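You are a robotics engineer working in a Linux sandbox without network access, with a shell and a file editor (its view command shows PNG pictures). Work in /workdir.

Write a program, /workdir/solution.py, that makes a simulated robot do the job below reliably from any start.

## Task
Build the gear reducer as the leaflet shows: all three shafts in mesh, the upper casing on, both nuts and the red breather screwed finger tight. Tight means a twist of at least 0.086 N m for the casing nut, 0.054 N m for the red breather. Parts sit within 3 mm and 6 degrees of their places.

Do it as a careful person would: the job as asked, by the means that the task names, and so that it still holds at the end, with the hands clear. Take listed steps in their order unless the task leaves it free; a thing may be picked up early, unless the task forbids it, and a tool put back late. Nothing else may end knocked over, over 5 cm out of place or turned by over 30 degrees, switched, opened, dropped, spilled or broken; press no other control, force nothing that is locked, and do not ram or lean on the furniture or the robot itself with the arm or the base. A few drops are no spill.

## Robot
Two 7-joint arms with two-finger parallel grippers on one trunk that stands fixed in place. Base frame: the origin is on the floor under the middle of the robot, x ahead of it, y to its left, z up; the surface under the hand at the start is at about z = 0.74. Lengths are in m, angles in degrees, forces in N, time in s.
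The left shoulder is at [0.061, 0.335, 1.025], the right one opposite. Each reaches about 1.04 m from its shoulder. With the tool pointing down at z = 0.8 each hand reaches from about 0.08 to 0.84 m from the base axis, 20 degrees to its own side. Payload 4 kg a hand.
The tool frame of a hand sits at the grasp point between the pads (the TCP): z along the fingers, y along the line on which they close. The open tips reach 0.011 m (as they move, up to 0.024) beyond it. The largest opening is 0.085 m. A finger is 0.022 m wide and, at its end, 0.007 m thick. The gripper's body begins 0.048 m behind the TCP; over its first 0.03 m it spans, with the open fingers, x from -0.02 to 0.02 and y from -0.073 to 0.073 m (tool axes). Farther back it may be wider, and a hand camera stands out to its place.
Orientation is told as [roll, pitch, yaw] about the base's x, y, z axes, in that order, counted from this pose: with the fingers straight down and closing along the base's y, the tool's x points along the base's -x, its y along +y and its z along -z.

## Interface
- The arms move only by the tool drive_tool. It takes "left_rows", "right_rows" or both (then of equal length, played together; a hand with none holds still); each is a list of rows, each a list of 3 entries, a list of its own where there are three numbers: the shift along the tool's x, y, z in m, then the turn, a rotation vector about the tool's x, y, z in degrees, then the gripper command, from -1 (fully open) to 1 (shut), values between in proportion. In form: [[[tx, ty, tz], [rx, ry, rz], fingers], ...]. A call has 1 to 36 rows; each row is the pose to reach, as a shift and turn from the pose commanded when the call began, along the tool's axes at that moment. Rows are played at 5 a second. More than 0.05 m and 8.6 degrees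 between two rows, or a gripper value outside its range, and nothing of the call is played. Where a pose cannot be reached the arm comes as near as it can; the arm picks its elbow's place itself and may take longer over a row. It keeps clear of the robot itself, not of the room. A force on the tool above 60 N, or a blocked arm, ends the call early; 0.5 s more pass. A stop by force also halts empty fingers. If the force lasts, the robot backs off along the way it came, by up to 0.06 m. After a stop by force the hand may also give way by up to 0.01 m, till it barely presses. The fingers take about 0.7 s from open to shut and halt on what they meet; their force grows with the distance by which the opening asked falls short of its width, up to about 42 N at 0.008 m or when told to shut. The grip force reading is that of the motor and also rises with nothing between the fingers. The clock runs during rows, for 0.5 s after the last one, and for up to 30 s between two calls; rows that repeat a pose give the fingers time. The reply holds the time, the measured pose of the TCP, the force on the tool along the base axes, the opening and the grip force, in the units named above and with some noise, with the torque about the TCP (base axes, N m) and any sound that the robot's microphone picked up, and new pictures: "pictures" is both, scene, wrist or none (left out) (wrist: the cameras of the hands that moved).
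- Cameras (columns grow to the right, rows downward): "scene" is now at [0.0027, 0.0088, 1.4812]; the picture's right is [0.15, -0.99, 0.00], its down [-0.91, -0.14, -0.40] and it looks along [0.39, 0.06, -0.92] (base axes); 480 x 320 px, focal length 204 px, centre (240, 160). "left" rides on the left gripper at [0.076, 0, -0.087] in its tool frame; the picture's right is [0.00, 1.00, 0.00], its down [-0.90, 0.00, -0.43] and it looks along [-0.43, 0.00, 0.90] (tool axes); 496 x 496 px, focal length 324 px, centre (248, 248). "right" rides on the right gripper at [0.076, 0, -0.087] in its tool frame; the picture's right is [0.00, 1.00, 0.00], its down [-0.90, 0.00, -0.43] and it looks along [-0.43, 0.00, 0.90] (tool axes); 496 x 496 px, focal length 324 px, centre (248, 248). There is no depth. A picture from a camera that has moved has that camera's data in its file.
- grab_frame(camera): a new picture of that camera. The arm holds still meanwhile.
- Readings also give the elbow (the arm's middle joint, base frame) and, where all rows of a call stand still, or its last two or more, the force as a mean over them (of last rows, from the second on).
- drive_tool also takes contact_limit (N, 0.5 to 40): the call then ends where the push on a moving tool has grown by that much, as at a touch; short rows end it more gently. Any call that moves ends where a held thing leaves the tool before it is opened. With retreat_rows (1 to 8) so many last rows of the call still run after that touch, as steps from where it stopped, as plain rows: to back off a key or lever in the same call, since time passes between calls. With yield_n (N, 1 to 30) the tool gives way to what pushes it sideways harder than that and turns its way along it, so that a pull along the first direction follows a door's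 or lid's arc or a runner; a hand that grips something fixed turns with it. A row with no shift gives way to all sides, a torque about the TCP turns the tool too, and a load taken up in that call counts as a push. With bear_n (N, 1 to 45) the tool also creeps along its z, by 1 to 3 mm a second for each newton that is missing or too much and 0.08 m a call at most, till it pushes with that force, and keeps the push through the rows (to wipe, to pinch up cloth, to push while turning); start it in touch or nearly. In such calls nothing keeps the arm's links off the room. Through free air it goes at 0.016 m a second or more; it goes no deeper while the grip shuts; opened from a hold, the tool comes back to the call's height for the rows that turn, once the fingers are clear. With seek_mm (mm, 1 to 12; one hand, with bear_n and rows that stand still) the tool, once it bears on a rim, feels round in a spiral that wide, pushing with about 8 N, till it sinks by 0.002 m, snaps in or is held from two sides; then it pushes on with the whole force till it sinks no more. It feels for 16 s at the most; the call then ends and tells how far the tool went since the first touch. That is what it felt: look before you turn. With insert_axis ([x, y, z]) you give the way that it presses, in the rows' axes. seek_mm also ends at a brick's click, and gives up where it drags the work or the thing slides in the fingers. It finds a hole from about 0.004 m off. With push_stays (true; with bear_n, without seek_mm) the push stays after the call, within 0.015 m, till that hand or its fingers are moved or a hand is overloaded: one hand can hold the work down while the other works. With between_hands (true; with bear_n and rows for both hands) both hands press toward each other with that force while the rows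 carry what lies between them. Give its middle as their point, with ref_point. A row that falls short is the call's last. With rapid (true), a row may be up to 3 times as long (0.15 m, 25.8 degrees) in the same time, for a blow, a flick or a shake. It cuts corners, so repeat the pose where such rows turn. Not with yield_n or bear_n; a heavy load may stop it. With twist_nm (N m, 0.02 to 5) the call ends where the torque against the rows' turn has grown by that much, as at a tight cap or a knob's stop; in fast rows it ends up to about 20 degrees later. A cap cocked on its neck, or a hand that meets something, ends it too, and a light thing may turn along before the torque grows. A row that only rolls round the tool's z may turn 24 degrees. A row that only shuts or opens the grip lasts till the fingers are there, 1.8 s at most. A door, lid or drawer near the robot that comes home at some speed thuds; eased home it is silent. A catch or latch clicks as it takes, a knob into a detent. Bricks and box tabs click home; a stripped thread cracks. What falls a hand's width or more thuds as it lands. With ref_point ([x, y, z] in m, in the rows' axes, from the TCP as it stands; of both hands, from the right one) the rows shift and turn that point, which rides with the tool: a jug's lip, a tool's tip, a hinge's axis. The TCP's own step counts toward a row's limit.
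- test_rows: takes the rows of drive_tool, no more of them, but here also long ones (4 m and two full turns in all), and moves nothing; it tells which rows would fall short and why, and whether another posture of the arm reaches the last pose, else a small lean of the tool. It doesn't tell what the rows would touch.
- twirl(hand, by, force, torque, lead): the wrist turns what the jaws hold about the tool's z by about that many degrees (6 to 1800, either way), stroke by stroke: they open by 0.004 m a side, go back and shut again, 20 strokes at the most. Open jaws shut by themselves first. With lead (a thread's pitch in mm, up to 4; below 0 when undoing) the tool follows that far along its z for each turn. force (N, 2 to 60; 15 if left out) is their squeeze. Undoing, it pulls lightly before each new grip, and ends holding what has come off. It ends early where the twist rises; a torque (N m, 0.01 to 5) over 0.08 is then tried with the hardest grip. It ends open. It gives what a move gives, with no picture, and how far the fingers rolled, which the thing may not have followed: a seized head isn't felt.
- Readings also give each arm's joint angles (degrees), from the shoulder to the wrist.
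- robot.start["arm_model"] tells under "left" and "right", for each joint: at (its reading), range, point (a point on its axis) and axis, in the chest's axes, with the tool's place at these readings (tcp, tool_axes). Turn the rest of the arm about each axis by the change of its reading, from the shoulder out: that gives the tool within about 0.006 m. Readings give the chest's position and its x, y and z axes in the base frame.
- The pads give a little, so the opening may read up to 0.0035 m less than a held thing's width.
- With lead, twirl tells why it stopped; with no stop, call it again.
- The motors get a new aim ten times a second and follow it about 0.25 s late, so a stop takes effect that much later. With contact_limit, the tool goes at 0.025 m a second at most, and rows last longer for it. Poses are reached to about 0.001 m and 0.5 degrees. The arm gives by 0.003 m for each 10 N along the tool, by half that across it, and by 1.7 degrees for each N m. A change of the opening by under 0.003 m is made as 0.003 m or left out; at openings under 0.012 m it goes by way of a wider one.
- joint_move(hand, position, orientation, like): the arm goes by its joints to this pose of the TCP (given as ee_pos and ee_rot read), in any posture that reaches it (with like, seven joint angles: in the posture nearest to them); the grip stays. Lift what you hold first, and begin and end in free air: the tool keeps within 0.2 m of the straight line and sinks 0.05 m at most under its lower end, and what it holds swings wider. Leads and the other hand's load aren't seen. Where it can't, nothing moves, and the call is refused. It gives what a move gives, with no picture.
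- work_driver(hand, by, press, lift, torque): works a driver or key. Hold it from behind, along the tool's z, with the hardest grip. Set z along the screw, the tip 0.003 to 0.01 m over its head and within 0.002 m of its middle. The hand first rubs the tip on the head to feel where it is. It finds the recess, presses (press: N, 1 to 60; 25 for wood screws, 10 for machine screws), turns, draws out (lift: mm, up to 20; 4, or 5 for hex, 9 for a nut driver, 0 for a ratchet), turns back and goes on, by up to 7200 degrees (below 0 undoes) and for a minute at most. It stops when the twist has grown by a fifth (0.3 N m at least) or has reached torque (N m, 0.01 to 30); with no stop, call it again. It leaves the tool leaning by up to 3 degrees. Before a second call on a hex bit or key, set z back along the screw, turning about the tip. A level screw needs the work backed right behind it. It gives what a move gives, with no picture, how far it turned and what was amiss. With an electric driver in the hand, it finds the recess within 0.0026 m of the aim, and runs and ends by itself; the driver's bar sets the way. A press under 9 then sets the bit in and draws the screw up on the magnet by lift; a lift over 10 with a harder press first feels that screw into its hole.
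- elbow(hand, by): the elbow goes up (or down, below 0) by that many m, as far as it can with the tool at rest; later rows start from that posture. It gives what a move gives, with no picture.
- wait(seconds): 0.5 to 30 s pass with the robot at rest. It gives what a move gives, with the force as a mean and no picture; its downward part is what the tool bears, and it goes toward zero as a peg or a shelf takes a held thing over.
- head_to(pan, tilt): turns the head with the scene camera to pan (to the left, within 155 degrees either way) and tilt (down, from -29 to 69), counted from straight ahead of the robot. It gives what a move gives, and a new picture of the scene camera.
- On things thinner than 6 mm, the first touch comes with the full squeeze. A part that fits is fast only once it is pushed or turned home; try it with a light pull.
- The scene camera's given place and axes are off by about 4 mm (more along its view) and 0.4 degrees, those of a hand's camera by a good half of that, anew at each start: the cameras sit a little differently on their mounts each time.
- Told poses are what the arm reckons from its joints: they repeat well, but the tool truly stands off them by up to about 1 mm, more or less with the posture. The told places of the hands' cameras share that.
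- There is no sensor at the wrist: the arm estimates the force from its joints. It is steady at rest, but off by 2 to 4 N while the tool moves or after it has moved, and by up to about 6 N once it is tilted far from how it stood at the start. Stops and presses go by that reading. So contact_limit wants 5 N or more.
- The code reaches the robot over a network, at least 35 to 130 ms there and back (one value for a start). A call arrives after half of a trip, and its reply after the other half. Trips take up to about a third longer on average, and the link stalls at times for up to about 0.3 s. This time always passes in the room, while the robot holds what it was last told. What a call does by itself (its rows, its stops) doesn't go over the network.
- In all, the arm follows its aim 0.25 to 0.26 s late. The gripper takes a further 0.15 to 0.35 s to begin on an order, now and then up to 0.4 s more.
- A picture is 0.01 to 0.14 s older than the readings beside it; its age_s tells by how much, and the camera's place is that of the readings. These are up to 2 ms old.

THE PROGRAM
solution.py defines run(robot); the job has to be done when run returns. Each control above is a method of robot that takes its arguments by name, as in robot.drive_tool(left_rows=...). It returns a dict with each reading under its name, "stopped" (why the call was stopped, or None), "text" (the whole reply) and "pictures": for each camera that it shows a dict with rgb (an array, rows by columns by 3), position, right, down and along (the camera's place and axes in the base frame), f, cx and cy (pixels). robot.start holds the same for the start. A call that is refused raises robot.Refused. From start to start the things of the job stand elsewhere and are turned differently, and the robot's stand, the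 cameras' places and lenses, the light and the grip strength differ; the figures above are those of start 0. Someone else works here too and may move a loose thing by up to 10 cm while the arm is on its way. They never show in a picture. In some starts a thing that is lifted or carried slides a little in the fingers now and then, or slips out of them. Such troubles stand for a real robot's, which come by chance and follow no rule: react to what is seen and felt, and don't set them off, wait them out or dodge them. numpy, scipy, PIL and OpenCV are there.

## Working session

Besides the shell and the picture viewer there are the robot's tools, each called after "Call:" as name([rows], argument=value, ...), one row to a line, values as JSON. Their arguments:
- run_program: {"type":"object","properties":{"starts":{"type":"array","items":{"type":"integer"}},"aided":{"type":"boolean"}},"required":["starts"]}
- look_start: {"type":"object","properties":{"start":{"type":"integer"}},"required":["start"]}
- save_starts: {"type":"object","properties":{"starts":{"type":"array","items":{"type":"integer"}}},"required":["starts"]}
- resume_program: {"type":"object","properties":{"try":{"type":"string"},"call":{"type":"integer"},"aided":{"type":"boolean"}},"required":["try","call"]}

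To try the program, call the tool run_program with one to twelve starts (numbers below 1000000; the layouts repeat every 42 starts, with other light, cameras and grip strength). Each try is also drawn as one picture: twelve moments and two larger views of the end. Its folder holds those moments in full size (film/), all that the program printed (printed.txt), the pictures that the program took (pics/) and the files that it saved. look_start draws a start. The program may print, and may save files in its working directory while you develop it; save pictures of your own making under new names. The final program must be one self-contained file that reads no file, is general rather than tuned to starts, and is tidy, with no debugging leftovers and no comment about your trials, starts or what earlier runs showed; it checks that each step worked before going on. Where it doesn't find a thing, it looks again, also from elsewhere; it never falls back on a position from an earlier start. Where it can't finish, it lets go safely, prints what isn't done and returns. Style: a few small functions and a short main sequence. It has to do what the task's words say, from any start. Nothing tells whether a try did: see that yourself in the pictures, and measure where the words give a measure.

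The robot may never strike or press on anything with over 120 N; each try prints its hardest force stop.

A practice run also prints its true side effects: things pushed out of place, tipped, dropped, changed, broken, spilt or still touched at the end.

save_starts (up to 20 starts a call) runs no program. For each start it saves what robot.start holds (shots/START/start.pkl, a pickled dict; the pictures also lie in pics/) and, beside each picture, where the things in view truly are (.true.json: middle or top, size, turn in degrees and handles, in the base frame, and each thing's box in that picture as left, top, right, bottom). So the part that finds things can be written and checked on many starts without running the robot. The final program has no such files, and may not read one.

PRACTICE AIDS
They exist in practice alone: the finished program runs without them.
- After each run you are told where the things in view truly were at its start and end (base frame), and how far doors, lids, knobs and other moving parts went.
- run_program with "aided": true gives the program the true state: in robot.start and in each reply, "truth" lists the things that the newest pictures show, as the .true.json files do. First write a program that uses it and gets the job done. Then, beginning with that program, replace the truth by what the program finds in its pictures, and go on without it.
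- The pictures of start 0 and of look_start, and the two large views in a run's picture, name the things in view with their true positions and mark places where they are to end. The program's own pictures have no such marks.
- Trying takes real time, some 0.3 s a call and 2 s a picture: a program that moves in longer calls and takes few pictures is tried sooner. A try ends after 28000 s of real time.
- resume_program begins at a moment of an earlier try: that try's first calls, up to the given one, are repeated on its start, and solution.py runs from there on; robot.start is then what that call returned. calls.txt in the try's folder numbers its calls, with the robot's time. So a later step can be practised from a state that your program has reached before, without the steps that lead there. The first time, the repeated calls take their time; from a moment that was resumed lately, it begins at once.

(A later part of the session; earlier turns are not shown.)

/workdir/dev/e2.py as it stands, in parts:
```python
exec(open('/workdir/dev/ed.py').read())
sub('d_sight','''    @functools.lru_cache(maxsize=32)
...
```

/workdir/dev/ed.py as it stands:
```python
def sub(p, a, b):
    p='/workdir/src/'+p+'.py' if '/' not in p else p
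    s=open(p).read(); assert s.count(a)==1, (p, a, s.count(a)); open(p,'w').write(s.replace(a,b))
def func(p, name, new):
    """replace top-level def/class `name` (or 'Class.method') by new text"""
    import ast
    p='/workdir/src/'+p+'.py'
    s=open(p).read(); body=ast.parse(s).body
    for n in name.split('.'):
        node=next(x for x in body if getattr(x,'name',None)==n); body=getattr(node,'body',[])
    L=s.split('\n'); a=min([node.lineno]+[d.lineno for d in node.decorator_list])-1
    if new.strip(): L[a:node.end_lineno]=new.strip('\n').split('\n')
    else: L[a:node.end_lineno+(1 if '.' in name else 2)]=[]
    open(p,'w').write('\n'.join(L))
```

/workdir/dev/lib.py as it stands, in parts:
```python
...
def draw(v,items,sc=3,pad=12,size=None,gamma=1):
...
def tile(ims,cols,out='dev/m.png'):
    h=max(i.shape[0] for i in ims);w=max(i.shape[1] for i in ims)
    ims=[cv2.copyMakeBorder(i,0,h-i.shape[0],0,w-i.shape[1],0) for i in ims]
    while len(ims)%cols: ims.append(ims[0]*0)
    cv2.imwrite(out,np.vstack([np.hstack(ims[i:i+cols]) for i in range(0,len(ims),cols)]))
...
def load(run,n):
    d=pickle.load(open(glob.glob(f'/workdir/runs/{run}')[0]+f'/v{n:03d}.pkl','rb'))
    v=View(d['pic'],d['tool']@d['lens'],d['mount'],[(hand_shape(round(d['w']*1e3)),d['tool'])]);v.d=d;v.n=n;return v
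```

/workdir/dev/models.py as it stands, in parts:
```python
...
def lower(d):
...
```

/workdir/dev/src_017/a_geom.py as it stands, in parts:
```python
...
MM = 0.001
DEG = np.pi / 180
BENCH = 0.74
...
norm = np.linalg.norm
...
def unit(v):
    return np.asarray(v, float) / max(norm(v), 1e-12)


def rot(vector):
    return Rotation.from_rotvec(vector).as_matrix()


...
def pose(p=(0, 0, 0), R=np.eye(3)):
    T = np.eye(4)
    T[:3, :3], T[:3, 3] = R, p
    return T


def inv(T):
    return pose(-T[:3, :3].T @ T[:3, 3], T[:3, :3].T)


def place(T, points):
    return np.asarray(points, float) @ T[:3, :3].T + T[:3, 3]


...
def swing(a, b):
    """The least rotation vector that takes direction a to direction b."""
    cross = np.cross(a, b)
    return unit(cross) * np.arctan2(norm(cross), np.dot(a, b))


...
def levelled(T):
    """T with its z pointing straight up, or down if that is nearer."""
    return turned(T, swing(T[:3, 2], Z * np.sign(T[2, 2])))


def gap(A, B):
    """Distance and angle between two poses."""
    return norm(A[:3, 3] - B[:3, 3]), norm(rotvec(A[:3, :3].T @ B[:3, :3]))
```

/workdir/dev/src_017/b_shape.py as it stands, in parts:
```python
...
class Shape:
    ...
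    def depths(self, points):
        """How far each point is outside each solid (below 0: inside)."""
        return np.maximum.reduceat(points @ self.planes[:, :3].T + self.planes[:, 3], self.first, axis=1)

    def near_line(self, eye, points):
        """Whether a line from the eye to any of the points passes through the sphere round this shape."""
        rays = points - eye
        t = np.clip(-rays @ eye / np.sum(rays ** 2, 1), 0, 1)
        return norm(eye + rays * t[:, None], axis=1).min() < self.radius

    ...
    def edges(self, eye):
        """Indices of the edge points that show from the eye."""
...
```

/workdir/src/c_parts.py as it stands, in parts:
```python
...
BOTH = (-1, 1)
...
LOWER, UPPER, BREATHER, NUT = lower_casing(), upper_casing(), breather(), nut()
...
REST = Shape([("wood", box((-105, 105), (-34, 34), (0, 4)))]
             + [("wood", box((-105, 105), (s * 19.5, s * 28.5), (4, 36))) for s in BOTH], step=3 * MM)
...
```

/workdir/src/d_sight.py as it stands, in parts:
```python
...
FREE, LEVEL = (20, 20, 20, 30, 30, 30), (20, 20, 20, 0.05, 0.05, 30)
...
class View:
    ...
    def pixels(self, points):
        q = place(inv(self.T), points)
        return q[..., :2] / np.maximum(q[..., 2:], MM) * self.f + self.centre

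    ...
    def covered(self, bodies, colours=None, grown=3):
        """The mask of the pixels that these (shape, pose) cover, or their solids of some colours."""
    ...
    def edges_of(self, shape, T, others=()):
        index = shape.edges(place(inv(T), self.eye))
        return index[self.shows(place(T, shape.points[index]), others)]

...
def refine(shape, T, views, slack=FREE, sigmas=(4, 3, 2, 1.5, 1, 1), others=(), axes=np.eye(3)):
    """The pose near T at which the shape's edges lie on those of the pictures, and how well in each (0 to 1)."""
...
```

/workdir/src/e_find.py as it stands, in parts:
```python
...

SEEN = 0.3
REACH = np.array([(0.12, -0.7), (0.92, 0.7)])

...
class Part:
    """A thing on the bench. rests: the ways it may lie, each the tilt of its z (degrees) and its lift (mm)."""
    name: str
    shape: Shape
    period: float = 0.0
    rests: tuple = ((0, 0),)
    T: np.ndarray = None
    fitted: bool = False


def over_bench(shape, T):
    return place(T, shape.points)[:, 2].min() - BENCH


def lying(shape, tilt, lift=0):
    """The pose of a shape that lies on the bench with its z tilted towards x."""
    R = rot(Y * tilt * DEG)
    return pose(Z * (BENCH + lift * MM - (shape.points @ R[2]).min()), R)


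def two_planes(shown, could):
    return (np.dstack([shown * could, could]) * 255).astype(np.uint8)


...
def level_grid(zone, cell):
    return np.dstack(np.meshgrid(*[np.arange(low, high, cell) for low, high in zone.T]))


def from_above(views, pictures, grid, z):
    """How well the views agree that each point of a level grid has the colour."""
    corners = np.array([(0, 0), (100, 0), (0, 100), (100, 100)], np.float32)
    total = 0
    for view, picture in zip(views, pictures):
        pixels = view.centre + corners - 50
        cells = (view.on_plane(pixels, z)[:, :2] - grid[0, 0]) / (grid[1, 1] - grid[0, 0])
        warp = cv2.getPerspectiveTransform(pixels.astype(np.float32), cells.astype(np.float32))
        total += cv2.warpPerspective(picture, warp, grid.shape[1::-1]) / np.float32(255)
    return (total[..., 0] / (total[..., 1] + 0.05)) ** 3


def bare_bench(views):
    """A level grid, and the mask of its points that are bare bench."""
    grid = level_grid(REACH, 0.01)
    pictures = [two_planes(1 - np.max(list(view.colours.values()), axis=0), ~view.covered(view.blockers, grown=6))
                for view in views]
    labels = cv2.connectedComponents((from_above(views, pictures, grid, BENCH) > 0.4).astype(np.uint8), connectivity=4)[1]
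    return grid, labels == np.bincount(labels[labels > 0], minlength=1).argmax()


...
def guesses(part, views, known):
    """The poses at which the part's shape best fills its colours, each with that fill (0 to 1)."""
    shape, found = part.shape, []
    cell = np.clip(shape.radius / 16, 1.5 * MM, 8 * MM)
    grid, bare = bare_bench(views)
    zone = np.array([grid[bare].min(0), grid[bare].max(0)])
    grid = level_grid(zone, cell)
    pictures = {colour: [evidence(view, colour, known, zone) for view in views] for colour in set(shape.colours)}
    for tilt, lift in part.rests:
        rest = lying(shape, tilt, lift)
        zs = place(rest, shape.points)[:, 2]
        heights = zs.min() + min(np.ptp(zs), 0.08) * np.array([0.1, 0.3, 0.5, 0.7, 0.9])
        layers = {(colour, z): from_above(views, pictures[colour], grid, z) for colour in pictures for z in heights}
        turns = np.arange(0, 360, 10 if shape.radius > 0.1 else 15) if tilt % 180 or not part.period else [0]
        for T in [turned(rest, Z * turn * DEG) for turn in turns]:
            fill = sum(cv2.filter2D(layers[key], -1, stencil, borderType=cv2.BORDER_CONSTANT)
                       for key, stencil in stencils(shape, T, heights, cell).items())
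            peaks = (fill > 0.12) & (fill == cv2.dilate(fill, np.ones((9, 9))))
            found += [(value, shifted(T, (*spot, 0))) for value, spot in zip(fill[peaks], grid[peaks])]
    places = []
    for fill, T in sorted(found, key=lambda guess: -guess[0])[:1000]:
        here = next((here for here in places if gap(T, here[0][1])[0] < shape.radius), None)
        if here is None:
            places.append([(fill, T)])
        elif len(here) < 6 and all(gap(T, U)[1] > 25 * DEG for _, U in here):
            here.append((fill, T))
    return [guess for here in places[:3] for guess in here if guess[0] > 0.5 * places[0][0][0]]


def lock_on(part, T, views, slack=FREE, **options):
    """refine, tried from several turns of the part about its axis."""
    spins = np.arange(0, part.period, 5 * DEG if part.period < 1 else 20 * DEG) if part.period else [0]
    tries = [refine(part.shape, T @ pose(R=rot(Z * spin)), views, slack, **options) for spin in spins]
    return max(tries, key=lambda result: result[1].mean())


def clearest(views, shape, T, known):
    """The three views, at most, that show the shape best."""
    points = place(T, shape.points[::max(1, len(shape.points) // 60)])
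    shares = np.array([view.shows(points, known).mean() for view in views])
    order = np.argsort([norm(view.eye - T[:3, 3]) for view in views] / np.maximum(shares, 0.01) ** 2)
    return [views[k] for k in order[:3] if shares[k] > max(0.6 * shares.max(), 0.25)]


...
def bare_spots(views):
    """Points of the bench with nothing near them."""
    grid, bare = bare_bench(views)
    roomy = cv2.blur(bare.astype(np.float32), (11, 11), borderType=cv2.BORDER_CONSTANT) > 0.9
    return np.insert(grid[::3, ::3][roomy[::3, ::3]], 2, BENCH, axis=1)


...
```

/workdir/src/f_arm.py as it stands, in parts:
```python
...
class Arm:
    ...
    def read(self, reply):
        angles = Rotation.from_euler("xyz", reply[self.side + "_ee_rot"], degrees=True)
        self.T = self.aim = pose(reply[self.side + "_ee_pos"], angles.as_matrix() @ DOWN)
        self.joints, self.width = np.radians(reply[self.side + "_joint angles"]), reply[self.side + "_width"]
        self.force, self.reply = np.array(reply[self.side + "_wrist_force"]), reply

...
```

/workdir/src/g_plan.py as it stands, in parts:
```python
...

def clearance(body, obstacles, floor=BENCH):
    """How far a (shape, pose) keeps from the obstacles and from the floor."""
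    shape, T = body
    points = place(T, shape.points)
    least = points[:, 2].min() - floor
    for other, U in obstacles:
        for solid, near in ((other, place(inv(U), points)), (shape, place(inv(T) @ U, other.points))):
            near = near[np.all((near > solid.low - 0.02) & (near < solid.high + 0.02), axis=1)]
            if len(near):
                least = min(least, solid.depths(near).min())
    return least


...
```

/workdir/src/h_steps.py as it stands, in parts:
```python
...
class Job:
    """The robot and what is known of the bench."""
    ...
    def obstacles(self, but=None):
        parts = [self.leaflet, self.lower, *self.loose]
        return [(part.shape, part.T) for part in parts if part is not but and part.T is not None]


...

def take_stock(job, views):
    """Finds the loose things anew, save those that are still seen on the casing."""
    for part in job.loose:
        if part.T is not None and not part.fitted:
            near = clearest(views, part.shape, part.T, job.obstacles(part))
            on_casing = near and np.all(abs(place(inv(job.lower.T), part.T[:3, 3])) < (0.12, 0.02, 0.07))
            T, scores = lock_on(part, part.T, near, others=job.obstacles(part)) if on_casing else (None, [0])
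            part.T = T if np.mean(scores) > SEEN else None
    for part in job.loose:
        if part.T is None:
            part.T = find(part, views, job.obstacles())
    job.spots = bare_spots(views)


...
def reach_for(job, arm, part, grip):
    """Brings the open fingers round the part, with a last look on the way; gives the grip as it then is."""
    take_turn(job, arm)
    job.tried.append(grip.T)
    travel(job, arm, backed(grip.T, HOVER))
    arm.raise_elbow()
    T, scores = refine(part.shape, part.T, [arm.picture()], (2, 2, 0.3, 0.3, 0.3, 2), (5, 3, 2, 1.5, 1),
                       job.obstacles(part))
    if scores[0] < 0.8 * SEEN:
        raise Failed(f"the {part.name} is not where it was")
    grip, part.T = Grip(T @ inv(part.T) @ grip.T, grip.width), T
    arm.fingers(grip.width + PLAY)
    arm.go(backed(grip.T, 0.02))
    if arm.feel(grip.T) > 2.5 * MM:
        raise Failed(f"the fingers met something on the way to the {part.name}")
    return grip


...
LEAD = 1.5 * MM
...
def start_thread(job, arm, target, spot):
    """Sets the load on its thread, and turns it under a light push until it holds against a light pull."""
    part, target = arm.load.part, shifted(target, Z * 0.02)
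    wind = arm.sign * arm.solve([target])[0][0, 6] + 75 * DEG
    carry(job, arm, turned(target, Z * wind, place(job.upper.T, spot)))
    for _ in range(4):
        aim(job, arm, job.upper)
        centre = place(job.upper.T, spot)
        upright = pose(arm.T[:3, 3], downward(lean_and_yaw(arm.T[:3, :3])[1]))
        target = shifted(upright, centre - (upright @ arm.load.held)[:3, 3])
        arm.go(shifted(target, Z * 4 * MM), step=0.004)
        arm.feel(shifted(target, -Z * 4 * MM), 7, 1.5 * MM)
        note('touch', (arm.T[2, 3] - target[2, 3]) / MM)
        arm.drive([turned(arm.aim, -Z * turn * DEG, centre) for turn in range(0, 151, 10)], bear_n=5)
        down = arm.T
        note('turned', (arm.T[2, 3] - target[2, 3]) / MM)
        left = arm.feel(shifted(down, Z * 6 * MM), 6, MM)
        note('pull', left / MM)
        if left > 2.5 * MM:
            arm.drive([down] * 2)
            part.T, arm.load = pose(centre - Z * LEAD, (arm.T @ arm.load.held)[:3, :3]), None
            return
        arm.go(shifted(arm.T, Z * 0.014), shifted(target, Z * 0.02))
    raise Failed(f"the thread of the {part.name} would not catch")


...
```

```bash
cd /workdir && cat > dev/e3.py <<'E'
exec(open('/workdir/dev/ed.py').read())
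sub('h_steps','''part.T, arm.load = pose(centre - Z * LEAD, (arm.T @ arm.load.held)[:3, :3]), None''','''part.T, arm.load = levelled(pose(centre - Z * LEAD, (arm.T @ arm.load.held)[:3, :3])), None''')
sub('e_find','''    """How well the views agree that each point of a level grid has the colour."""''','''    """For each point of a level grid, the mean of the pictures that could show it."""''')
sub('e_find','''    return (total[..., 0] / (total[..., 1] + 0.05)) ** 3''','''    return total[..., 0] / (total[..., 1] + doubt)''')
sub('e_find','''def from_above(views, pictures, grid, z):''','''def from_above(views, pictures, grid, z, doubt=0.05):''')
sub('e_find','''(from_above(views, pictures, grid, BENCH) > 0.4)''','''(from_above(views, pictures, grid, BENCH) > 0.74)''')
sub('e_find','''from_above(views, pictures[colour], grid, z) for colour in pictures for z in heights}''','''from_above(views, pictures[colour], grid, z) ** 3
                  for colour in pictures for z in heights}''')
sub('e_find','''def lock_on(''','''def strange_edges(view, known):
    """For eight level directions, a picture of two planes: edges that run that way, and where none is expected."""
    expected = np.zeros(view.rgb.shape[:2], np.uint8)
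    for shape, T in known:
        others = [thing for thing in known if thing[1] is not T]
        columns, rows = view.pixels(place(T, shape.points[view.edges_of(shape, T, others)])).round().astype(int).T
        expected[rows, columns] = 1
    could = ~view.covered(view.blockers, grown=6)
    strange = cv2.dilate(expected, np.ones((5, 5))) == 0
    gx, gy = [g / np.float32(32) for g in view.slopes]
    for turn in np.arange(8) * np.pi / 8:
        along = unit((rot(Z * turn) @ X @ view.T[:3, :2]).astype(np.float32))
        across = np.sum((gx * along[1] - gy * along[0]) ** 2, 2)
        clear = across / (across + 36) * (across / (np.sum(gx ** 2 + gy ** 2, 2) + 1e-6)) ** 3
        yield two_planes(cv2.dilate(clear * (0.3 + 0.7 * strange), np.ones((5, 5))), could)


def tumbled_guesses(part, views, known, middle):
    """The poses, any way up, at which the part's edges best meet strange edges in the space round the casing."""
    shape = part.shape
    cell, reach = np.clip(shape.radius / 22, 2 * MM, 5 * MM), np.array([0.06, 0.134]) + 1.6 * shape.radius
    grid, heights = level_grid(middle[:2] + np.outer(BOTH, reach), cell), np.arange(BENCH, BENCH + 0.14, cell)
    views = sorted(views, key=lambda view: norm(view.eye - middle))[:8]
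    pictures = zip(*[strange_edges(view, known) for view in views])
    space = np.array([[from_above(views, planes, grid, z, 1) for z in heights] for planes in pictures])
    corner, found = np.r_[grid[0, 0], BENCH], []
    rolls = [0] if part.period else (0, 20, -20, 45, -45, 90, -90, 180)
    for tilt, roll in itertools.product(range(0, 181, 12) if part.period else (0, 12, -12, 24, -24), rolls):
        R = rot(Y * tilt * DEG) @ rot(X * roll * DEG)
        index = shape.edges(R.T @ Z)
        index = index[abs(shape.tangents[index] @ R[2]) < 0.7]
        index = index[::len(index) // 60 + 1]
        for R in [rot(Z * turn * DEG) @ R for turn in range(0, 360, 10 if shape.radius > 0.02 else 20)]:
            points, tangents = shape.points[index] @ R.T, shape.tangents[index] @ R.T
            low = np.r_[points.min(0)[:2], (shape.points @ R[2]).min()]
            cells = ((points - low) / cell).round().astype(int)
            ways = (np.arctan2(tangents[:, 1], tangents[:, 0]) / (np.pi / 8)).round().astype(int) % 8
            nx, ny, nz = space.shape[:0:-1] - cells.max(0)
            if nz > 0:
                total = np.zeros((nz, ny, nx), np.float32)
                for way, (i, j, k) in zip(ways, cells):
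                    total += space[way, k:k + nz, j:j + ny, i:i + nx]
                best = np.unravel_index(total.argmax(), total.shape)
                found.append((total[best] / len(index), pose(corner + np.multiply(best[::-1], cell) - low, R)))
    chosen = []
    for fill, T in sorted(found, key=lambda guess: -guess[0]):
        if len(chosen) < 20 and not any(gap(T, U)[0] < 3 * cell and gap(T, U)[1] < 25 * DEG for _, U in chosen):
            chosen.append((fill, T))
    return chosen


def lock_on(''')
E
python3 dev/e3.py; cat > dev/g1.py <<'E'
import sys
exec(open('/workdir/dev/lib.py').read())
def setup(run,state,lo,hi):
    d=f'/workdir/runs/{run}'
    st=pickle.load(open(d+f'/state{state}.pkl','rb'))
    V=[load(run,n) for n in range(lo,hi+1)]
    class R: start=st['start']
    job=Job(R)
    for p,(T,f) in zip([job.leaflet,job.lower,*job.loose],st['parts']): p.T,p.fitted=T,f
    return job,V
def _p(T): return f"{np.round(T[:3,3]*1e3)} z{np.round(T[:3,2],2)}"
if __name__=='__main__':
    job,V=setup(sys.argv[1],*map(int,sys.argv[2:5]))
    for name in sys.argv[5:]:
        part=eval('job.'+name); t=time.time()
        G=tumbled_guesses(part,V,job.obstacles(part),job.lower.T[:3,3])
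        print(name,_p(part.T),f'{time.time()-t:.0f}s')
        for fill,T in G[:10]:
            near=clearest(V,part.shape,T,job.obstacles(part))
            if not near: print(f'{fill:.3f}',_p(T),'hidden'); continue
            U,s=refine(part.shape,T,near,FREE,(6,4,3,2,1.5,1),job.obstacles(part))
            print(f'{fill:.3f}',_p(T),'->',_p(U),np.round(s,2))
E
grep -E '^# (STEP|view|take_stock|MISHAP)' runs/017_start8/log.txt | awk '/view/{if(!a)a=$3;b=$3;next}{if(a)print a"-"b;a="";print}' | cut -c1-150 | head -40;  grep -E '^# (STEP|view|take_stock|MISHAP)' runs/016_start3/log.txt | awk '/view/{if(!a)a=$3;b=$3;next}{if(a)print a"-"b;a="";print}' | cut -c1-150 | head -40
```

```text
# STEP 1 lower casing
1-30
# STEP 2 output shaft
31-37
# STEP 3 countershaft
38-44
# STEP 4 pinion shaft
45-51
# STEP 5 upper casing
52-57
# STEP 6 casing nut
58-62
# MISHAP the casing nut does not get tight
# STEP 7 casing nut
63-80
# take_stock casing nut v[73, 76, 64] [529.8, -108.2, 824.8] z[0.033, 0.021, 0.999] x[0.692, 0.721, -0.038] moved [-0.1, -0.1, -2.6] s[0.68, 0.7, 0.64
81-85
# STEP 8 casing nut
86-91
# STEP 9 red breather
92-97
# MISHAP the right arm: stopped in row 19 (right hand): the held thing left the tool
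# STEP 10 red breather
98-125
# MISHAP the right arm: stopped in row 22 (right hand): the held thing left the tool
# STEP 11 red breather
126-147
# MISHAP the right arm: it fell short
# STEP 12 red breather
148-169
# MISHAP the right arm: it fell short
# STEP 13 red breather
# STEP 1 get_bearings []
1-30
# STEP 2 seat_shaft ['output shaft', 37, 90]
31-37
# STEP 3 seat_shaft ['countershaft', -8, -90]
38-44
# STEP 4 seat_shaft ['pinion shaft', -53, -90]
45-48
# MISHAP the left arm did not get where it was sent
49-73
# STEP 5 close_casing []
74-80
# STEP 6 screw_nut ['casing nut', 100]
81-87
# STEP 7 screw_nut ['casing nut', -100]
88-89
# MISHAP the fingers missed the casing nut
90-110
# MISHAP the right arm did not get where it was sent
111-130
# MISHAP the casing nut is not where it was
131-150
# MISHAP no way was found to take the casing nut
151-168
# MISHAP the casing nut is not where it was
169-187
# MISHAP the casing nut is not where it was
```

```bash
cd /workdir && (python3 dev/g1.py 017_start8 6 63 80 'nuts[0]' upper > dev/o1.txt 2>&1 &) ; python3 dev/g1.py 016_start3 4 49 66 output counter pinion; sleep 5; cat dev/o1.txt
```

```text
output [431. -95. 794.] z[-1.   -0.    0.01] 6s
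0.581 [430. -97. 793.] z[-0.99  0.    0.1 ] -> [431. -95. 794.] z[-1.    0.    0.01] [0.5  0.45 0.52]
0.514 [ 424. -102.  781.] z[0.95 0.   0.31] -> [ 425. -102.  780.] z[0.95 0.01 0.31] [0.31 0.25 0.28]
0.513 [ 440. -100.  791.] z[-0.95  0.   -0.31] -> [440. -98. 795.] z[-0.95  0.01 -0.32] [0.29 0.27 0.3 ]
0.503 [ 411. -100.  792.] z[ 0.99  0.   -0.1 ] -> [411. -96. 795.] z[ 1.    0.01 -0.08] [0.36 0.29 0.36]
0.501 [ 416. -105.  785.] z[0.99 0.   0.1 ] -> [ 414. -103.  786.] z[ 1.   -0.07 -0.05] [0.24 0.3  0.22]
0.500 [425. -95. 789.] z[ 0.94 -0.17  0.31] -> [426. -97. 788.] z[ 0.93 -0.16  0.34] [0.24 0.24 0.28]
0.488 [ 426. -101.  784.] z[ 0.    0.99 -0.1 ] -> [ 426. -102.  783.] z[-0.07  0.98 -0.16] [0.29 0.27 0.21]
0.486 [ 426. -113.  772.] z[0.17 0.98 0.1 ] -> [ 427. -114.  772.] z[0.14 0.99 0.05] [0.26 0.21 0.24]
0.485 [ 419. -107.  773.] z[-0.85  0.15  0.5 ] -> [ 417. -107.  773.] z[-0.84  0.12  0.52] [0.23 0.21 0.14]
0.475 [ 418. -102.  781.] z[-0.87  0.    0.5 ] -> [ 417. -103.  781.] z[-0.86 -0.01  0.51] [0.23 0.17 0.18]
counter [430. -50. 794.] z[1.   0.01 0.  ] 8s
0.588 [436. -59. 786.] z[0.94 0.17 0.31] -> [436. -58. 788.] z[0.95 0.14 0.28] [0.29 0.31 0.29]
0.576 [437. -54. 790.] z[0.95 0.   0.31] -> [437. -51. 793.] z[0.96 0.03 0.28] [0.36 0.36 0.33]
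0.553 [435. -50. 784.] z[ 0.94 -0.17  0.31] -> [435. -50. 785.] z[ 0.95 -0.1   0.31] [0.26 0.29 0.26]
0.531 [427. -80. 790.] z[-0.95  0.    0.31] -> [428. -79. 787.] z[-0.99  0.01  0.15] [0.29 0.31 0.33]
0.529 [432. -46. 794.] z[0.99 0.   0.1 ] -> [431. -47. 793.] z[ 1.   -0.    0.02] [0.37 0.45 0.39]
0.529 [425. -56. 792.] z[ 0.95  0.   -0.31] -> [425. -55. 792.] z[ 0.97  0.03 -0.23] [0.3  0.35 0.34]
0.526 [449. -56. 776.] z[-0.87  0.   -0.5 ] -> [448. -55. 774.] z[-0.91  0.02 -0.42] [0.23 0.36 0.23]
0.521 [420. -51. 778.] z[ 0.98 -0.17 -0.1 ] -> [421. -51. 777.] z[ 0.98 -0.17 -0.06] [0.2  0.22 0.32]
0.517 [438. -56. 778.] z[-0.99  0.    0.1 ] -> [438. -55. 777.] z[-1.   -0.01  0.09] [0.3  0.3  0.25]
0.517 [418. -54. 792.] z[ 0.87  0.   -0.5 ] -> [420. -55. 794.] z[ 0.88 -0.03 -0.47] [0.24 0.25 0.3 ]
pinion [431.  -5. 794.] z[1.   0.01 0.01] 6s
0.677 [405. 118. 757.] z[0.93 0.34 0.1 ] -> [405. 119. 757.] z[0.93 0.35 0.13] [0.48 0.53 0.4 ]
0.600 [403. 116. 761.] z[ 0.82  0.48 -0.31] -> [404. 117. 758.] z[ 0.89  0.45 -0.07] [0.32 0.27 0.28]
0.549 [414. 113. 771.] z[ 0.26  0.31 -0.91] -> [415. 114. 770.] z[ 0.24  0.33 -0.91] [0.23 0.12 0.18]
0.535 [408. 113. 772.] z[0.81 0.3  0.5 ] -> [407. 113. 771.] z[0.82 0.29 0.5 ] [0.25 0.18 0.19]
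0.534 [407. 116. 761.] z[-0.82 -0.48 -0.31] -> [407. 116. 760.] z[-0.86 -0.47 -0.21] [0.24 0.2  0.22]
0.530 [423. 123. 766.] z[-0.89 -0.33 -0.31] -> [423. 125. 765.] z[-0.91 -0.27 -0.31] [0.14 0.19 0.17]
0.524 [411. 111. 772.] z[-0.04  0.2  -0.98] -> [410. 111. 773.] z[-0.05  0.19 -0.98] [0.25 0.09 0.17]
0.520 [407. 114. 757.] z[0.64 0.76 0.1 ] -> [408. 116. 757.] z[0.66 0.74 0.13] [0.16 0.19 0.18]
0.516 [416. 115. 770.] z[ 0.1   0.58 -0.81] -> [416. 115. 771.] z[ 0.14  0.59 -0.8 ] [0.17 0.17 0.21]
0.513 [407. 117. 757.] z[-0.93 -0.34  0.1 ] -> [406. 118. 755.] z[-0.88 -0.45  0.14] [0.2  0.19 0.24]
nuts[0] [ 530. -108.  827.] z[0.01 0.   1.  ] 5s
0.735 [567.   1. 768.] z[-0.99  0.    0.1 ] -> [574.   1. 778.] z[-0.97 -0.05 -0.22] [0.18 0.17]
0.725 [567.  17. 768.] z[ 0.99  0.   -0.1 ] -> [576.  15. 781.] z[0.98 0.02 0.21] [0.18 0.18]
0.698 [569.   1. 760.] z[-0.95  0.    0.31] -> [588.   1. 794.] z[-0.9  -0.    0.45] [0.92 0.75]
0.681 [569.   3. 760.] z[ 0.95  0.   -0.31] -> [588.   2. 794.] z[ 0.89  0.   -0.45] [0.91 0.76]
0.670 [561.  -1. 758.] z[0.99 0.   0.1 ] hidden
0.642 [561.  -7. 758.] z[-0.99  0.   -0.1 ] -> [554.   1. 754.] z[-0.88  0.01  0.47] [0.79 0.75]
0.642 [555.  29. 802.] z[0.95 0.   0.31] hidden
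0.617 [569.  17. 770.] z[-0.95  0.   -0.31] -> [577.  14. 783.] z[-0.97 -0.06 -0.22] [0.18 0.18]
0.579 [567.  52. 758.] z[-0.89 -0.33  0.31] -> [565.  46. 754.] z[-0.86 -0.    0.51] [0.64 0.71 0.42]
0.571 [567.  54. 758.] z[ 0.89  0.33 -0.31] -> [565.  51. 753.] z[ 0.85  0.03 -0.52] [0.62 0.71 0.12]
upper [530.  -8. 794.] z[ 0. -0.  1.] 4s
0.483 [530.  -7. 798.] z[ 0. -0. -1.] -> [529.  -6. 797.] z[ 0.05 -0.13 -0.99] [0.62]
0.467 [530.  -6. 798.] z[-0.  0. -1.] -> [529.  -8. 798.] z[ 0.08 -0.12 -0.99] [0.62]
0.440 [530.  -7. 795.] z[0. 0. 1.] -> [529.  -9. 795.] z[0.02 0.   1.  ] [0.59 0.56]
0.431 [530.  -4. 816.] z[-0.   -0.21 -0.98] -> [530.  -4. 808.] z[-0.12 -0.13 -0.98] [0.42 0.43]
0.389 [530.  -6. 795.] z[0. 0. 1.] -> [529.  -7. 795.] z[-0.    0.02  1.  ] [0.44 0.41]
0.335 [528.  -9. 776.] z[0.34 0.2  0.92] -> [527. -12. 778.] z[0.32 0.24 0.92] [0.27 0.3  0.27]
0.334 [534.  -2. 766.] z[-0.34 -0.2   0.92] -> [531.  -1. 768.] z[-0.2  -0.2   0.96] [0.4  0.39 0.19]
0.327 [530.  13. 806.] z[ 0.   -0.41 -0.91] -> [530.  13. 805.] z[ 0.02 -0.39 -0.92] [0.33 0.31 0.1 ]
0.327 [530. -28. 816.] z[-0.    0.41 -0.91] -> [530. -25. 809.] z[-0.01  0.34 -0.94] [0.38 0.32]
0.326 [546.   6. 740.] z[0. 0. 1.] -> [547.   7. 740.] z[-0.03 -0.15  0.99] [0.25]
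```

```bash
cd /workdir && cat > dev/e4.py <<'E'
exec(open('/workdir/dev/ed.py').read())
sub('b_shape','''    def near_line(self''','''    def distances(self, points, reach):
        """How far each point is outside the shape (below 0: inside); points beyond this reach count as that far."""
        result = np.full(len(points), reach)
        near = np.all((points > self.low - reach) & (points < self.high + reach), axis=1)
        if near.any():
            result[near] = np.minimum(self.depths(points[near]).min(1), reach)
        return result

    def near_line(self''')
func('g_plan','clearance','')
sub('e_find','''def lying(''','''def clearance(body, obstacles, floor=BENCH):
    """How far a (shape, pose) keeps from the obstacles and from the floor, up to 25 mm."""
    shape, T = body
    points = place(T, shape.points)
    least = points[:, 2].min() - floor
    for other, U in obstacles:
        least = min(least, other.distances(place(inv(U), points), 0.025).min(),
                    shape.distances(place(inv(T) @ U, other.points), 0.025).min())
    return least


def lying(''')
sub('e_find','''    corner, found = np.r_''','''    for k, z in enumerate(heights):
        points = np.insert(grid, 2, z, axis=2).reshape(-1, 3)
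        for other, T in known:
            space[:, k, other.distances(place(inv(T), points), cell).reshape(grid.shape[:2]) < -cell / 2] = -0.5
    corner, found = np.r_''')
func('e_find','find','''
def likeness(part, T, views, known):
    """How well the part at this pose accounts for the edges and the colours that the views show (0 to 1)."""
    shape, near = part.shape, clearest(views, part.shape, T, known)
    if not near or clearance((shape, T), [thing for thing in known if shape is not UPPER]) < -4 * MM:
        return 0
    colours = [np.mean([view.colours[colour][view.covered([(shape, T)], {colour}, 0)].mean()
                        for colour in set(shape.colours)]) for view in near]
    return np.mean(refine(shape, T, near, FREE, (1,), known)[1] * np.sqrt(colours))


def best_of(part, guessed, views, known, slack=FREE):
    """Of these guesses, fitted to the views, the (likeness, pose) that is the most like the part."""
    tries = []
    for T in guessed:
        near = clearest(views, part.shape, T, known)
        if near:
            T = refine(part.shape, T, near, slack, (8, 6, 4, 3, 2), known)[0]
            tries.append((likeness(part, T, views, known), T, near))
    poses = [lock_on(part, T, near, slack, others=known)[0] for _, T, near in ranked(tries)[:5]]
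    return ranked([(likeness(part, T, views, known), T) for T in poses] + [(0, None)])[0]


def find(part, views, known, casing=None):
    """The pose of a part that lies somewhere on the bench, or anyhow round the casing if that is given; or None."""
    slack = LEVEL if len(part.rests) == 1 else (20, 20, 6, 30, 30, 30)
    results = [best_of(part, guesses(part, views, known), views, known, slack)]
    if casing is not None:
        results.append(best_of(part, tumbled_guesses(part, views, known, casing[:3, 3]), views, known))
    score, T = ranked(results)[0]
    note('likeness', part.name, [round(float(r[0]), 2) for r in results])
    return T if score > LIKE else None
''')
sub('e_find','SEEN = 0.3\n','SEEN, LIKE = 0.3, 0.25\n')
sub('e_find','''def over_bench(''','''def ranked(results):
    return sorted(results, key=lambda result: -result[0])


def over_bench(''')
sub('e_find','sorted(found, key=lambda guess: -guess[0])[:1000]','ranked(found)[:1000]')
sub('e_find','return [guess for here in places[:3] for guess in here if guess[0] > 0.5 * places[0][0][0]]','return [T for here in places[:3] for fill, T in here if fill > 0.5 * places[0][0][0]]')
sub('e_find','''"""The poses at which the part's shape best fills its colours, each with that fill (0 to 1)."""''','''"""The poses, at rest on the bench, at which the part's shape best fills its colours."""''')
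sub('e_find','''    for fill, T in sorted(found, key=lambda guess: -guess[0]):
        if len(chosen) < 20 and not any(gap(T, U)[0] < 3 * cell and gap(T, U)[1] < 25 * DEG for _, U in chosen):
            chosen.append((fill, T))
''','''    for _, T in ranked(found):
        if len(chosen) < 20 and not any(gap(T, U)[0] < 3 * cell and gap(T, U)[1] < 25 * DEG for U in chosen):
            chosen.append(T)
''')
func('h_steps','take_stock','''
def take_stock(job, views):
    """Keeps the loose things that are still seen where they were, and searches for the others."""
    for part in job.loose:
        if part.T is not None and not part.fitted:
            score, T = best_of(part, [part.T], views, job.obstacles(part))
            note('still', part.name, round(float(score), 2))
            part.T = T if score > 1.2 * LIKE else None
    for part in job.loose:
        if part.T is None:
            part.T = find(part, views, job.obstacles(), job.lower.T if part.handled else None)
    job.spots = bare_spots(views)
''')
sub('e_find','''    fitted: bool = False
''','''    handled: bool = False
    fitted: bool = False
''')
sub('h_steps','''    job.tried.append(grip.T)
''','''    job.tried.append(grip.T)
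    part.handled = True
''')
E
python3 dev/e4.py; cat > dev/reg.py <<'E'
import sys
exec(open('/workdir/dev/lib.py').read())
L=[]
def note(*a): L.append(a)
for run in sys.argv[1:]:
    d=f'/workdir/runs/{run}'
    st=pickle.load(open(d+'/state1.pkl','rb'))
    V=[load(run,n) for n in range(1,19)]
    for v in V: v.mount=st['arms'][v.d['side']=='right'][0]
    class R: start=st['start']
    job=Job(R); job.leaflet.T,job.lower.T=st['parts'][0][0],st['parts'][1][0]
    t=time.time(); L.clear(); take_stock(job,V); out=[]
    for p,(T,f),l in zip(job.loose,st['parts'][2:],L):
        if p.T is None: out.append(p.name+f' NONE {l[2]}'); continue
        ref=[U for q,(U,_) in zip(job.loose,st['parts'][2:]) if q.shape is p.shape and U is not None]
        U=min(ref,key=lambda U:gap(U,p.T)[0])
        a=norm(swing(U[:3,2],p.T[:3,2]))/DEG
        out.append(f"{p.name.split()[0]} {gap(U,p.T)[0]*1e3:.0f}mm {min(a,180-a) if p.shape is NUT else a:.0f}d {l[2][0]}")
    print(run,f'{time.time()-t:.0f}s',' | '.join(out),flush=True)
E
(OMP_NUM_THREADS=1 python3 dev/reg.py 017_start{2,4,8,13,19} > dev/o1.txt 2>&1 &) ; OMP_NUM_THREADS=1 python3 dev/reg.py 016_start{1,3,6,12,25,28}; cat dev/o1.txt
```

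```text
016_start1 44s upper 0mm 0d 0.7 | shaft 0mm 0d 0.53 | plug 0mm 0d 0.67 | output 0mm 0d 0.33 | pinion 353mm 9d 0.3 | countershaft NONE [0.14] | red 0mm 1d 0.35 | casing 0mm 5d 0.7 | casing 0mm 3d 0.66
016_start3 51s upper 0mm 0d 0.74 | shaft 0mm 0d 0.57 | plug 0mm 0d 0.68 | output 0mm 0d 0.41 | pinion 201mm 23d 0.42 | countershaft NONE [0.15] | red 0mm 0d 0.37 | casing 1mm 2d 0.55 | casing nut NONE [0.18]
016_start6 44s upper 0mm 0d 0.7 | shaft 0mm 0d 0.57 | plug 0mm 0d 0.7 | output 0mm 0d 0.35 | pinion 384mm 29d 0.36 | countershaft NONE [0.11] | red 0mm 0d 0.34 | casing 0mm 1d 0.75 | casing 0mm 1d 0.59
016_start12 44s upper 0mm 0d 0.64 | shaft 0mm 0d 0.55 | plug 0mm 0d 0.68 | output 0mm 0d 0.34 | pinion shaft NONE [0.19] | countershaft 0mm 0d 0.49 | red 0mm 0d 0.32 | casing 0mm 2d 0.75 | casing 884mm 64d 0.73
016_start25 44s upper 0mm 0d 0.68 | shaft 0mm 0d 0.52 | plug 0mm 0d 0.74 | output 0mm 0d 0.33 | pinion shaft NONE [0.18] | countershaft 0mm 0d 0.4 | red 0mm 0d 0.32 | casing 0mm 2d 0.78 | casing 1mm 9d 0.7
016_start28 45s upper 0mm 0d 0.66 | shaft 0mm 0d 0.45 | plug 0mm 0d 0.66 | output 0mm 0d 0.31 | pinion 271mm 168d 0.32 | countershaft NONE [0.13] | red 0mm 0d 0.31 | casing 0mm 2d 0.73 | casing 1mm 6d 0.72
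017_start2 51s upper 0mm 0d 0.7 | shaft 0mm 0d 0.51 | plug 0mm 0d 0.7 | output 0mm 1d 0.36 | pinion 309mm 41d 0.33 | countershaft NONE [0.12] | red 0mm 0d 0.4 | casing 0mm 0d 0.74 | casing 0mm 0d 0.71
017_start4 54s upper 0mm 0d 0.71 | shaft 0mm 0d 0.57 | plug 0mm 0d 0.63 | output 0mm 0d 0.37 | pinion 275mm 18d 0.39 | countershaft NONE [0.13] | red 0mm 0d 0.35 | casing 0mm 0d 0.72 | casing 0mm 0d 0.67
017_start8 46s upper 0mm 0d 0.65 | shaft 0mm 0d 0.51 | plug 0mm 0d 0.76 | output 0mm 0d 0.33 | pinion 341mm 69d 0.33 | countershaft NONE [0.11] | red 0mm 0d 0.33 | casing 0mm 0d 0.66 | casing 0mm 0d 0.63
017_start13 43s upper 0mm 0d 0.67 | shaft 0mm 0d 0.52 | plug 0mm 0d 0.77 | output 0mm 0d 0.35 | pinion 234mm 92d 0.26 | countershaft NONE [0.08] | red 0mm 0d 0.32 | casing 0mm 0d 0.8 | casing 0mm 0d 0.65
017_start19 43s upper 0mm 0d 0.66 | shaft 0mm 0d 0.49 | plug 0mm 0d 0.72 | output 0mm 0d 0.35 | pinion 131mm 97d 0.36 | countershaft NONE [0.11] | red 0mm 1d 0.33 | casing 0mm 0d 0.73 | casing 0mm 0d 0.67
```

```bash
cd /workdir && cat > dev/e5.py <<'E'
exec(open('/workdir/dev/ed.py').read())
func('e_find','likeness','''
def likeness(part, T, views, known):
    """How well the part at this pose accounts for the edges and the colours that the views show (0 to 1)."""
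    shape, near = part.shape, clearest(views, part.shape, T, known)
    solid = [(other, U) for other, U in known if other is not REST and shape is not UPPER]
    if not near or clearance((shape, T), solid) < -4 * MM:
        return 0
    shares = []
    for view in near:
        masks = {colour: view.covered([(shape, T)], {colour}, 0) for colour in set(shape.colours)}
        alone = sum(masks.values()) == 1
        shares += [view.colours[colour][mask & alone].mean() for colour, mask in masks.items()
                   if np.sum(mask & alone) > 30]
    return refine(shape, T, near, FREE, (1,), known)[1].mean() * np.sqrt(np.mean(shares or 0))
''')
func('e_find','best_of','''
def best_of(part, guessed, views, known, slack=FREE):
    """Of these (promise, pose), fitted to the views, the pose that is the most like the part, after that likeness."""
    tries, results = [], [(0, 0, None)]
    for promise, T in guessed:
        near = clearest(views, part.shape, T, known)
        if near:
            T = refine(part.shape, T, near, slack, (8, 6, 4, 3, 2), known)[0]
            tries.append((promise * likeness(part, T, views, known), promise, T, near))
    for _, promise, T, near in ranked(tries)[:4]:
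        T = lock_on(part, T, near, slack, others=known)[0]
        score = likeness(part, T, views, known)
        results.append((promise * score * (score > LIKE), score, T))
    return ranked(results)[0][1:]
''')
sub('e_find','return [T for here in places[:3] for fill, T in here if fill > 0.5 * places[0][0][0]]','return [(fill ** 1.5, T) for here in places[:3] for fill, T in here if fill > 0.5 * places[0][0][0]]')
sub('e_find','''"""The poses, at rest on the bench, at which the part's shape best fills its colours."""''','''"""(promise, pose) for the ways of resting on the bench in which the part's shape best fills its colours."""''')
sub('e_find','''            chosen.append(T)
    return chosen''','''            chosen.append(T)
    return [(1, T) for T in chosen]''')
sub('e_find','''    score, T = ranked(results)[0]
    note('likeness', part.name, [round(float(r[0]), 2) for r in results])
    return T if score > LIKE else None
''','''    note('likeness', part.name, [round(float(r[0]), 2) for r in results])
    return ranked(results)[0][1]
''')
sub('h_steps','best_of(part, [part.T], views','best_of(part, [(1, part.T)], views')
E
python3 dev/e5.py; (OMP_NUM_THREADS=1 python3 dev/reg.py 017_start{2,4,8,13,19} > dev/o1.txt 2>&1 &) ; OMP_NUM_THREADS=1 python3 dev/reg.py 016_start{1,3,6,12,25,28}; cat dev/o1.txt
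```

```text
016_start1 40s upper 0mm 0d 0.7 | shaft 0mm 0d 0.53 | plug 0mm 0d 0.67 | output 0mm 0d 0.37 | pinion 0mm 0d 0.43 | countershaft 0mm 1d 0.39 | red 0mm 1d 0.49 | casing 0mm 5d 0.7 | casing 0mm 3d 0.66
016_start3 46s upper 0mm 0d 0.74 | shaft 0mm 0d 0.57 | plug 0mm 0d 0.68 | output 0mm 0d 0.45 | pinion 0mm 0d 0.44 | countershaft 0mm 0d 0.45 | red 0mm 0d 0.52 | casing 1mm 2d 0.54 | casing 305mm 64d 0.53
016_start6 42s upper 0mm 0d 0.7 | shaft 0mm 0d 0.57 | plug 0mm 0d 0.7 | output 0mm 0d 0.39 | pinion 0mm 0d 0.48 | countershaft 0mm 0d 0.43 | red 0mm 0d 0.47 | casing 0mm 1d 0.75 | casing 0mm 1d 0.59
016_start12 41s upper 0mm 0d 0.64 | shaft 0mm 0d 0.55 | plug 0mm 0d 0.68 | output 0mm 0d 0.38 | pinion 0mm 0d 0.42 | countershaft 0mm 0d 0.49 | red 0mm 0d 0.44 | casing 0mm 2d 0.74 | casing 0mm 1d 0.67
016_start25 44s upper 0mm 0d 0.68 | shaft 0mm 0d 0.52 | plug 0mm 0d 0.74 | output 0mm 0d 0.37 | pinion 0mm 0d 0.39 | countershaft 0mm 0d 0.4 | red 0mm 0d 0.44 | casing 0mm 2d 0.78 | casing 1mm 9d 0.7
016_start28 47s upper 0mm 0d 0.66 | shaft 0mm 0d 0.45 | plug 0mm 0d 0.66 | output 0mm 0d 0.34 | pinion 0mm 0d 0.37 | countershaft 0mm 0d 0.35 | red 0mm 0d 0.43 | casing 0mm 2d 0.73 | casing 1mm 6d 0.72
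017_start2 45s upper 0mm 0d 0.7 | shaft 0mm 0d 0.51 | plug 0mm 0d 0.7 | output 1mm 3d 0.34 | pinion 0mm 0d 0.43 | countershaft 0mm 0d 0.41 | red 0mm 0d 0.56 | casing 0mm 0d 0.74 | casing 0mm 0d 0.71
017_start4 49s upper 0mm 0d 0.71 | shaft 0mm 0d 0.57 | plug 0mm 0d 0.63 | output 0mm 0d 0.42 | pinion 0mm 0d 0.45 | countershaft 0mm 0d 0.43 | red 0mm 0d 0.49 | casing 0mm 0d 0.72 | casing 0mm 0d 0.67
017_start8 43s upper 0mm 0d 0.65 | shaft 0mm 0d 0.51 | plug 0mm 0d 0.76 | output 0mm 0d 0.37 | pinion 0mm 0d 0.4 | countershaft 0mm 0d 0.39 | red 0mm 0d 0.46 | casing 0mm 0d 0.62 | casing 0mm 0d 0.66
017_start13 44s upper 0mm 0d 0.67 | shaft 0mm 0d 0.52 | plug 0mm 0d 0.77 | output 0mm 0d 0.38 | pinion 0mm 0d 0.41 | countershaft 0mm 0d 0.38 | red 0mm 0d 0.45 | casing 0mm 0d 0.8 | casing 0mm 0d 0.64
017_start19 43s upper 0mm 0d 0.66 | shaft 0mm 0d 0.49 | plug 0mm 0d 0.72 | output 0mm 0d 0.39 | pinion 0mm 0d 0.44 | countershaft 0mm 0d 0.41 | red 0mm 0d 0.46 | casing 0mm 0d 0.73 | casing 0mm 0d 0.67
```

```bash
cd /workdir && cat > dev/g2.py <<'E'
import sys
exec(open('/workdir/dev/lib.py').read())
def note(*a): print(*a)
def _p(T): return f"{np.round(T[:3,3]*1e3)} z{np.round(T[:3,2],2)}"
run=sys.argv[1]
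st=pickle.load(open(f'/workdir/runs/{run}/state1.pkl','rb'))
V=[load(run,n) for n in range(1,19)]
for v in V: v.mount=st['arms'][v.d['side']=='right'][0]
class R: start=st['start']
job=Job(R)
for p,(T,f) in zip([job.leaflet,job.lower,*job.loose],st['parts']): p.T,p.fitted=T,f
print([_p(n.T) for n in job.nuts])
part=job.nuts[1]; known=job.obstacles(part); ims=[]
for pr,T in guesses(part,V,known)+[(1,part.T)]:
    near=clearest(V,part.shape,T,known)
    U,s=lock_on(part,T,near,(20,20,6,30,30,30),others=known)
    print(round(pr,2),_p(T),_p(U),np.round(s,2),round(likeness(part,U,V,known),2),[len(v.edges_of(NUT,U,known)) for v in near], round(over_bench(NUT,U)*1e3,1))
    ims+=[draw(v,[(NUT,U)],size=150) for v in (near*3)[:3]]
tile(ims,9)
E
python3 dev/g2.py 016_start3
```

```text
['[ 485. -375.  746.] z[-0.08  0.03  1.  ]', '[896. 435. 749.] z[-0.09 -0.99  0.09]']
0.27 [189. 318. 749.] z[1. 0. 0.] [185. 318. 749.] z[ 0.93  0.01 -0.36] [0.58 0.2 ] 0.47 [114, 114] -1.0
0.27 [189. 318. 749.] z[-1.  0.  0.] [185. 318. 749.] z[-0.93 -0.01  0.36] [0.58 0.2 ] 0.47 [114, 114] -1.0
0.2 [191. 318. 749.] z[-0.87  0.5   0.  ] [193. 323. 747.] z[-0.72  0.68 -0.15] [0.19 0.16] 0.16 [114, 114] -2.0
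0.2 [191. 318. 749.] z[ 0.87 -0.5   0.  ] [193. 323. 747.] z[ 0.72 -0.68  0.15] [0.19 0.16] 0.16 [114, 114] -2.0
0.17 [189. 323. 749.] z[0.87 0.5  0.  ] [193. 320. 747.] z[0.71 0.69 0.14] [0.19 0.12] 0.14 [114, 116] -2.4
0.17 [189. 323. 749.] z[-0.87 -0.5   0.  ] [193. 320. 747.] z[-0.71 -0.69 -0.14] [0.19 0.12] 0.14 [114, 116] -2.4
0.27 [894. 437. 749.] z[0. 1. 0.] [892. 435. 749.] z[ 0.09  0.99 -0.1 ] [0.67] 0.51 [73] -0.2
0.27 [894. 437. 749.] z[-0. -1.  0.] [892. 435. 749.] z[-0.09 -0.99  0.1 ] [0.67] 0.51 [73] -0.2
0.26 [897. 438. 745.] z[0. 0. 1.] [900. 437. 745.] z[ 0.48 -0.    0.88] [0.27] 0.29 [115] -3.4
0.21 [894. 440. 749.] z[1. 0. 0.] [895. 437. 750.] z[ 0.64 -0.13 -0.76] [0.25] 0.25 [120] 0.7
0.21 [894. 440. 749.] z[-1.  0.  0.] [895. 437. 750.] z[-0.64  0.13  0.76] [0.25] 0.25 [120] 0.7
0.21 [894. 437. 749.] z[0.5  0.87 0.  ] [893. 435. 749.] z[ 0.09  0.99 -0.1 ] [0.75] 0.7 [104] -0.0
0.26 [ 188. -427.  749.] z[1. 0. 0.] [ 185. -427.  748.] z[ 0.93  0.   -0.37] [0.56] 0.55 [73] -2.1
0.26 [ 188. -427.  749.] z[-1.  0.  0.] [ 185. -427.  748.] z[-0.93 -0.    0.37] [0.56] 0.55 [73] -2.1
0.22 [ 189. -426.  745.] z[0. 0. 1.] [ 192. -424.  746.] z[-0.08 -0.05  1.  ] [0.19] 0.12 [123] 0.6
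0.2 [ 189. -427.  749.] z[0.87 0.5  0.  ] [ 185. -424.  749.] z[ 0.93  0.01 -0.37] [0.55] 0.51 [73] -1.3
0.2 [ 189. -427.  749.] z[-0.87 -0.5   0.  ] [ 183. -426.  743.] z[-0.93 -0.01  0.38] [0.58 0.9 ] 0 [54, 22] -6.9
0.17 [ 189. -427.  749.] z[-0.87  0.5   0.  ] [ 193. -421.  748.] z[-0.74  0.66 -0.16] [0.24] 0.18 [114] -1.6
1 [896. 435. 749.] z[-0.09 -0.99  0.09] [896. 435. 749.] z[-0.09 -0.99  0.1 ] [0.51] 0.42 [74] 0.0
```

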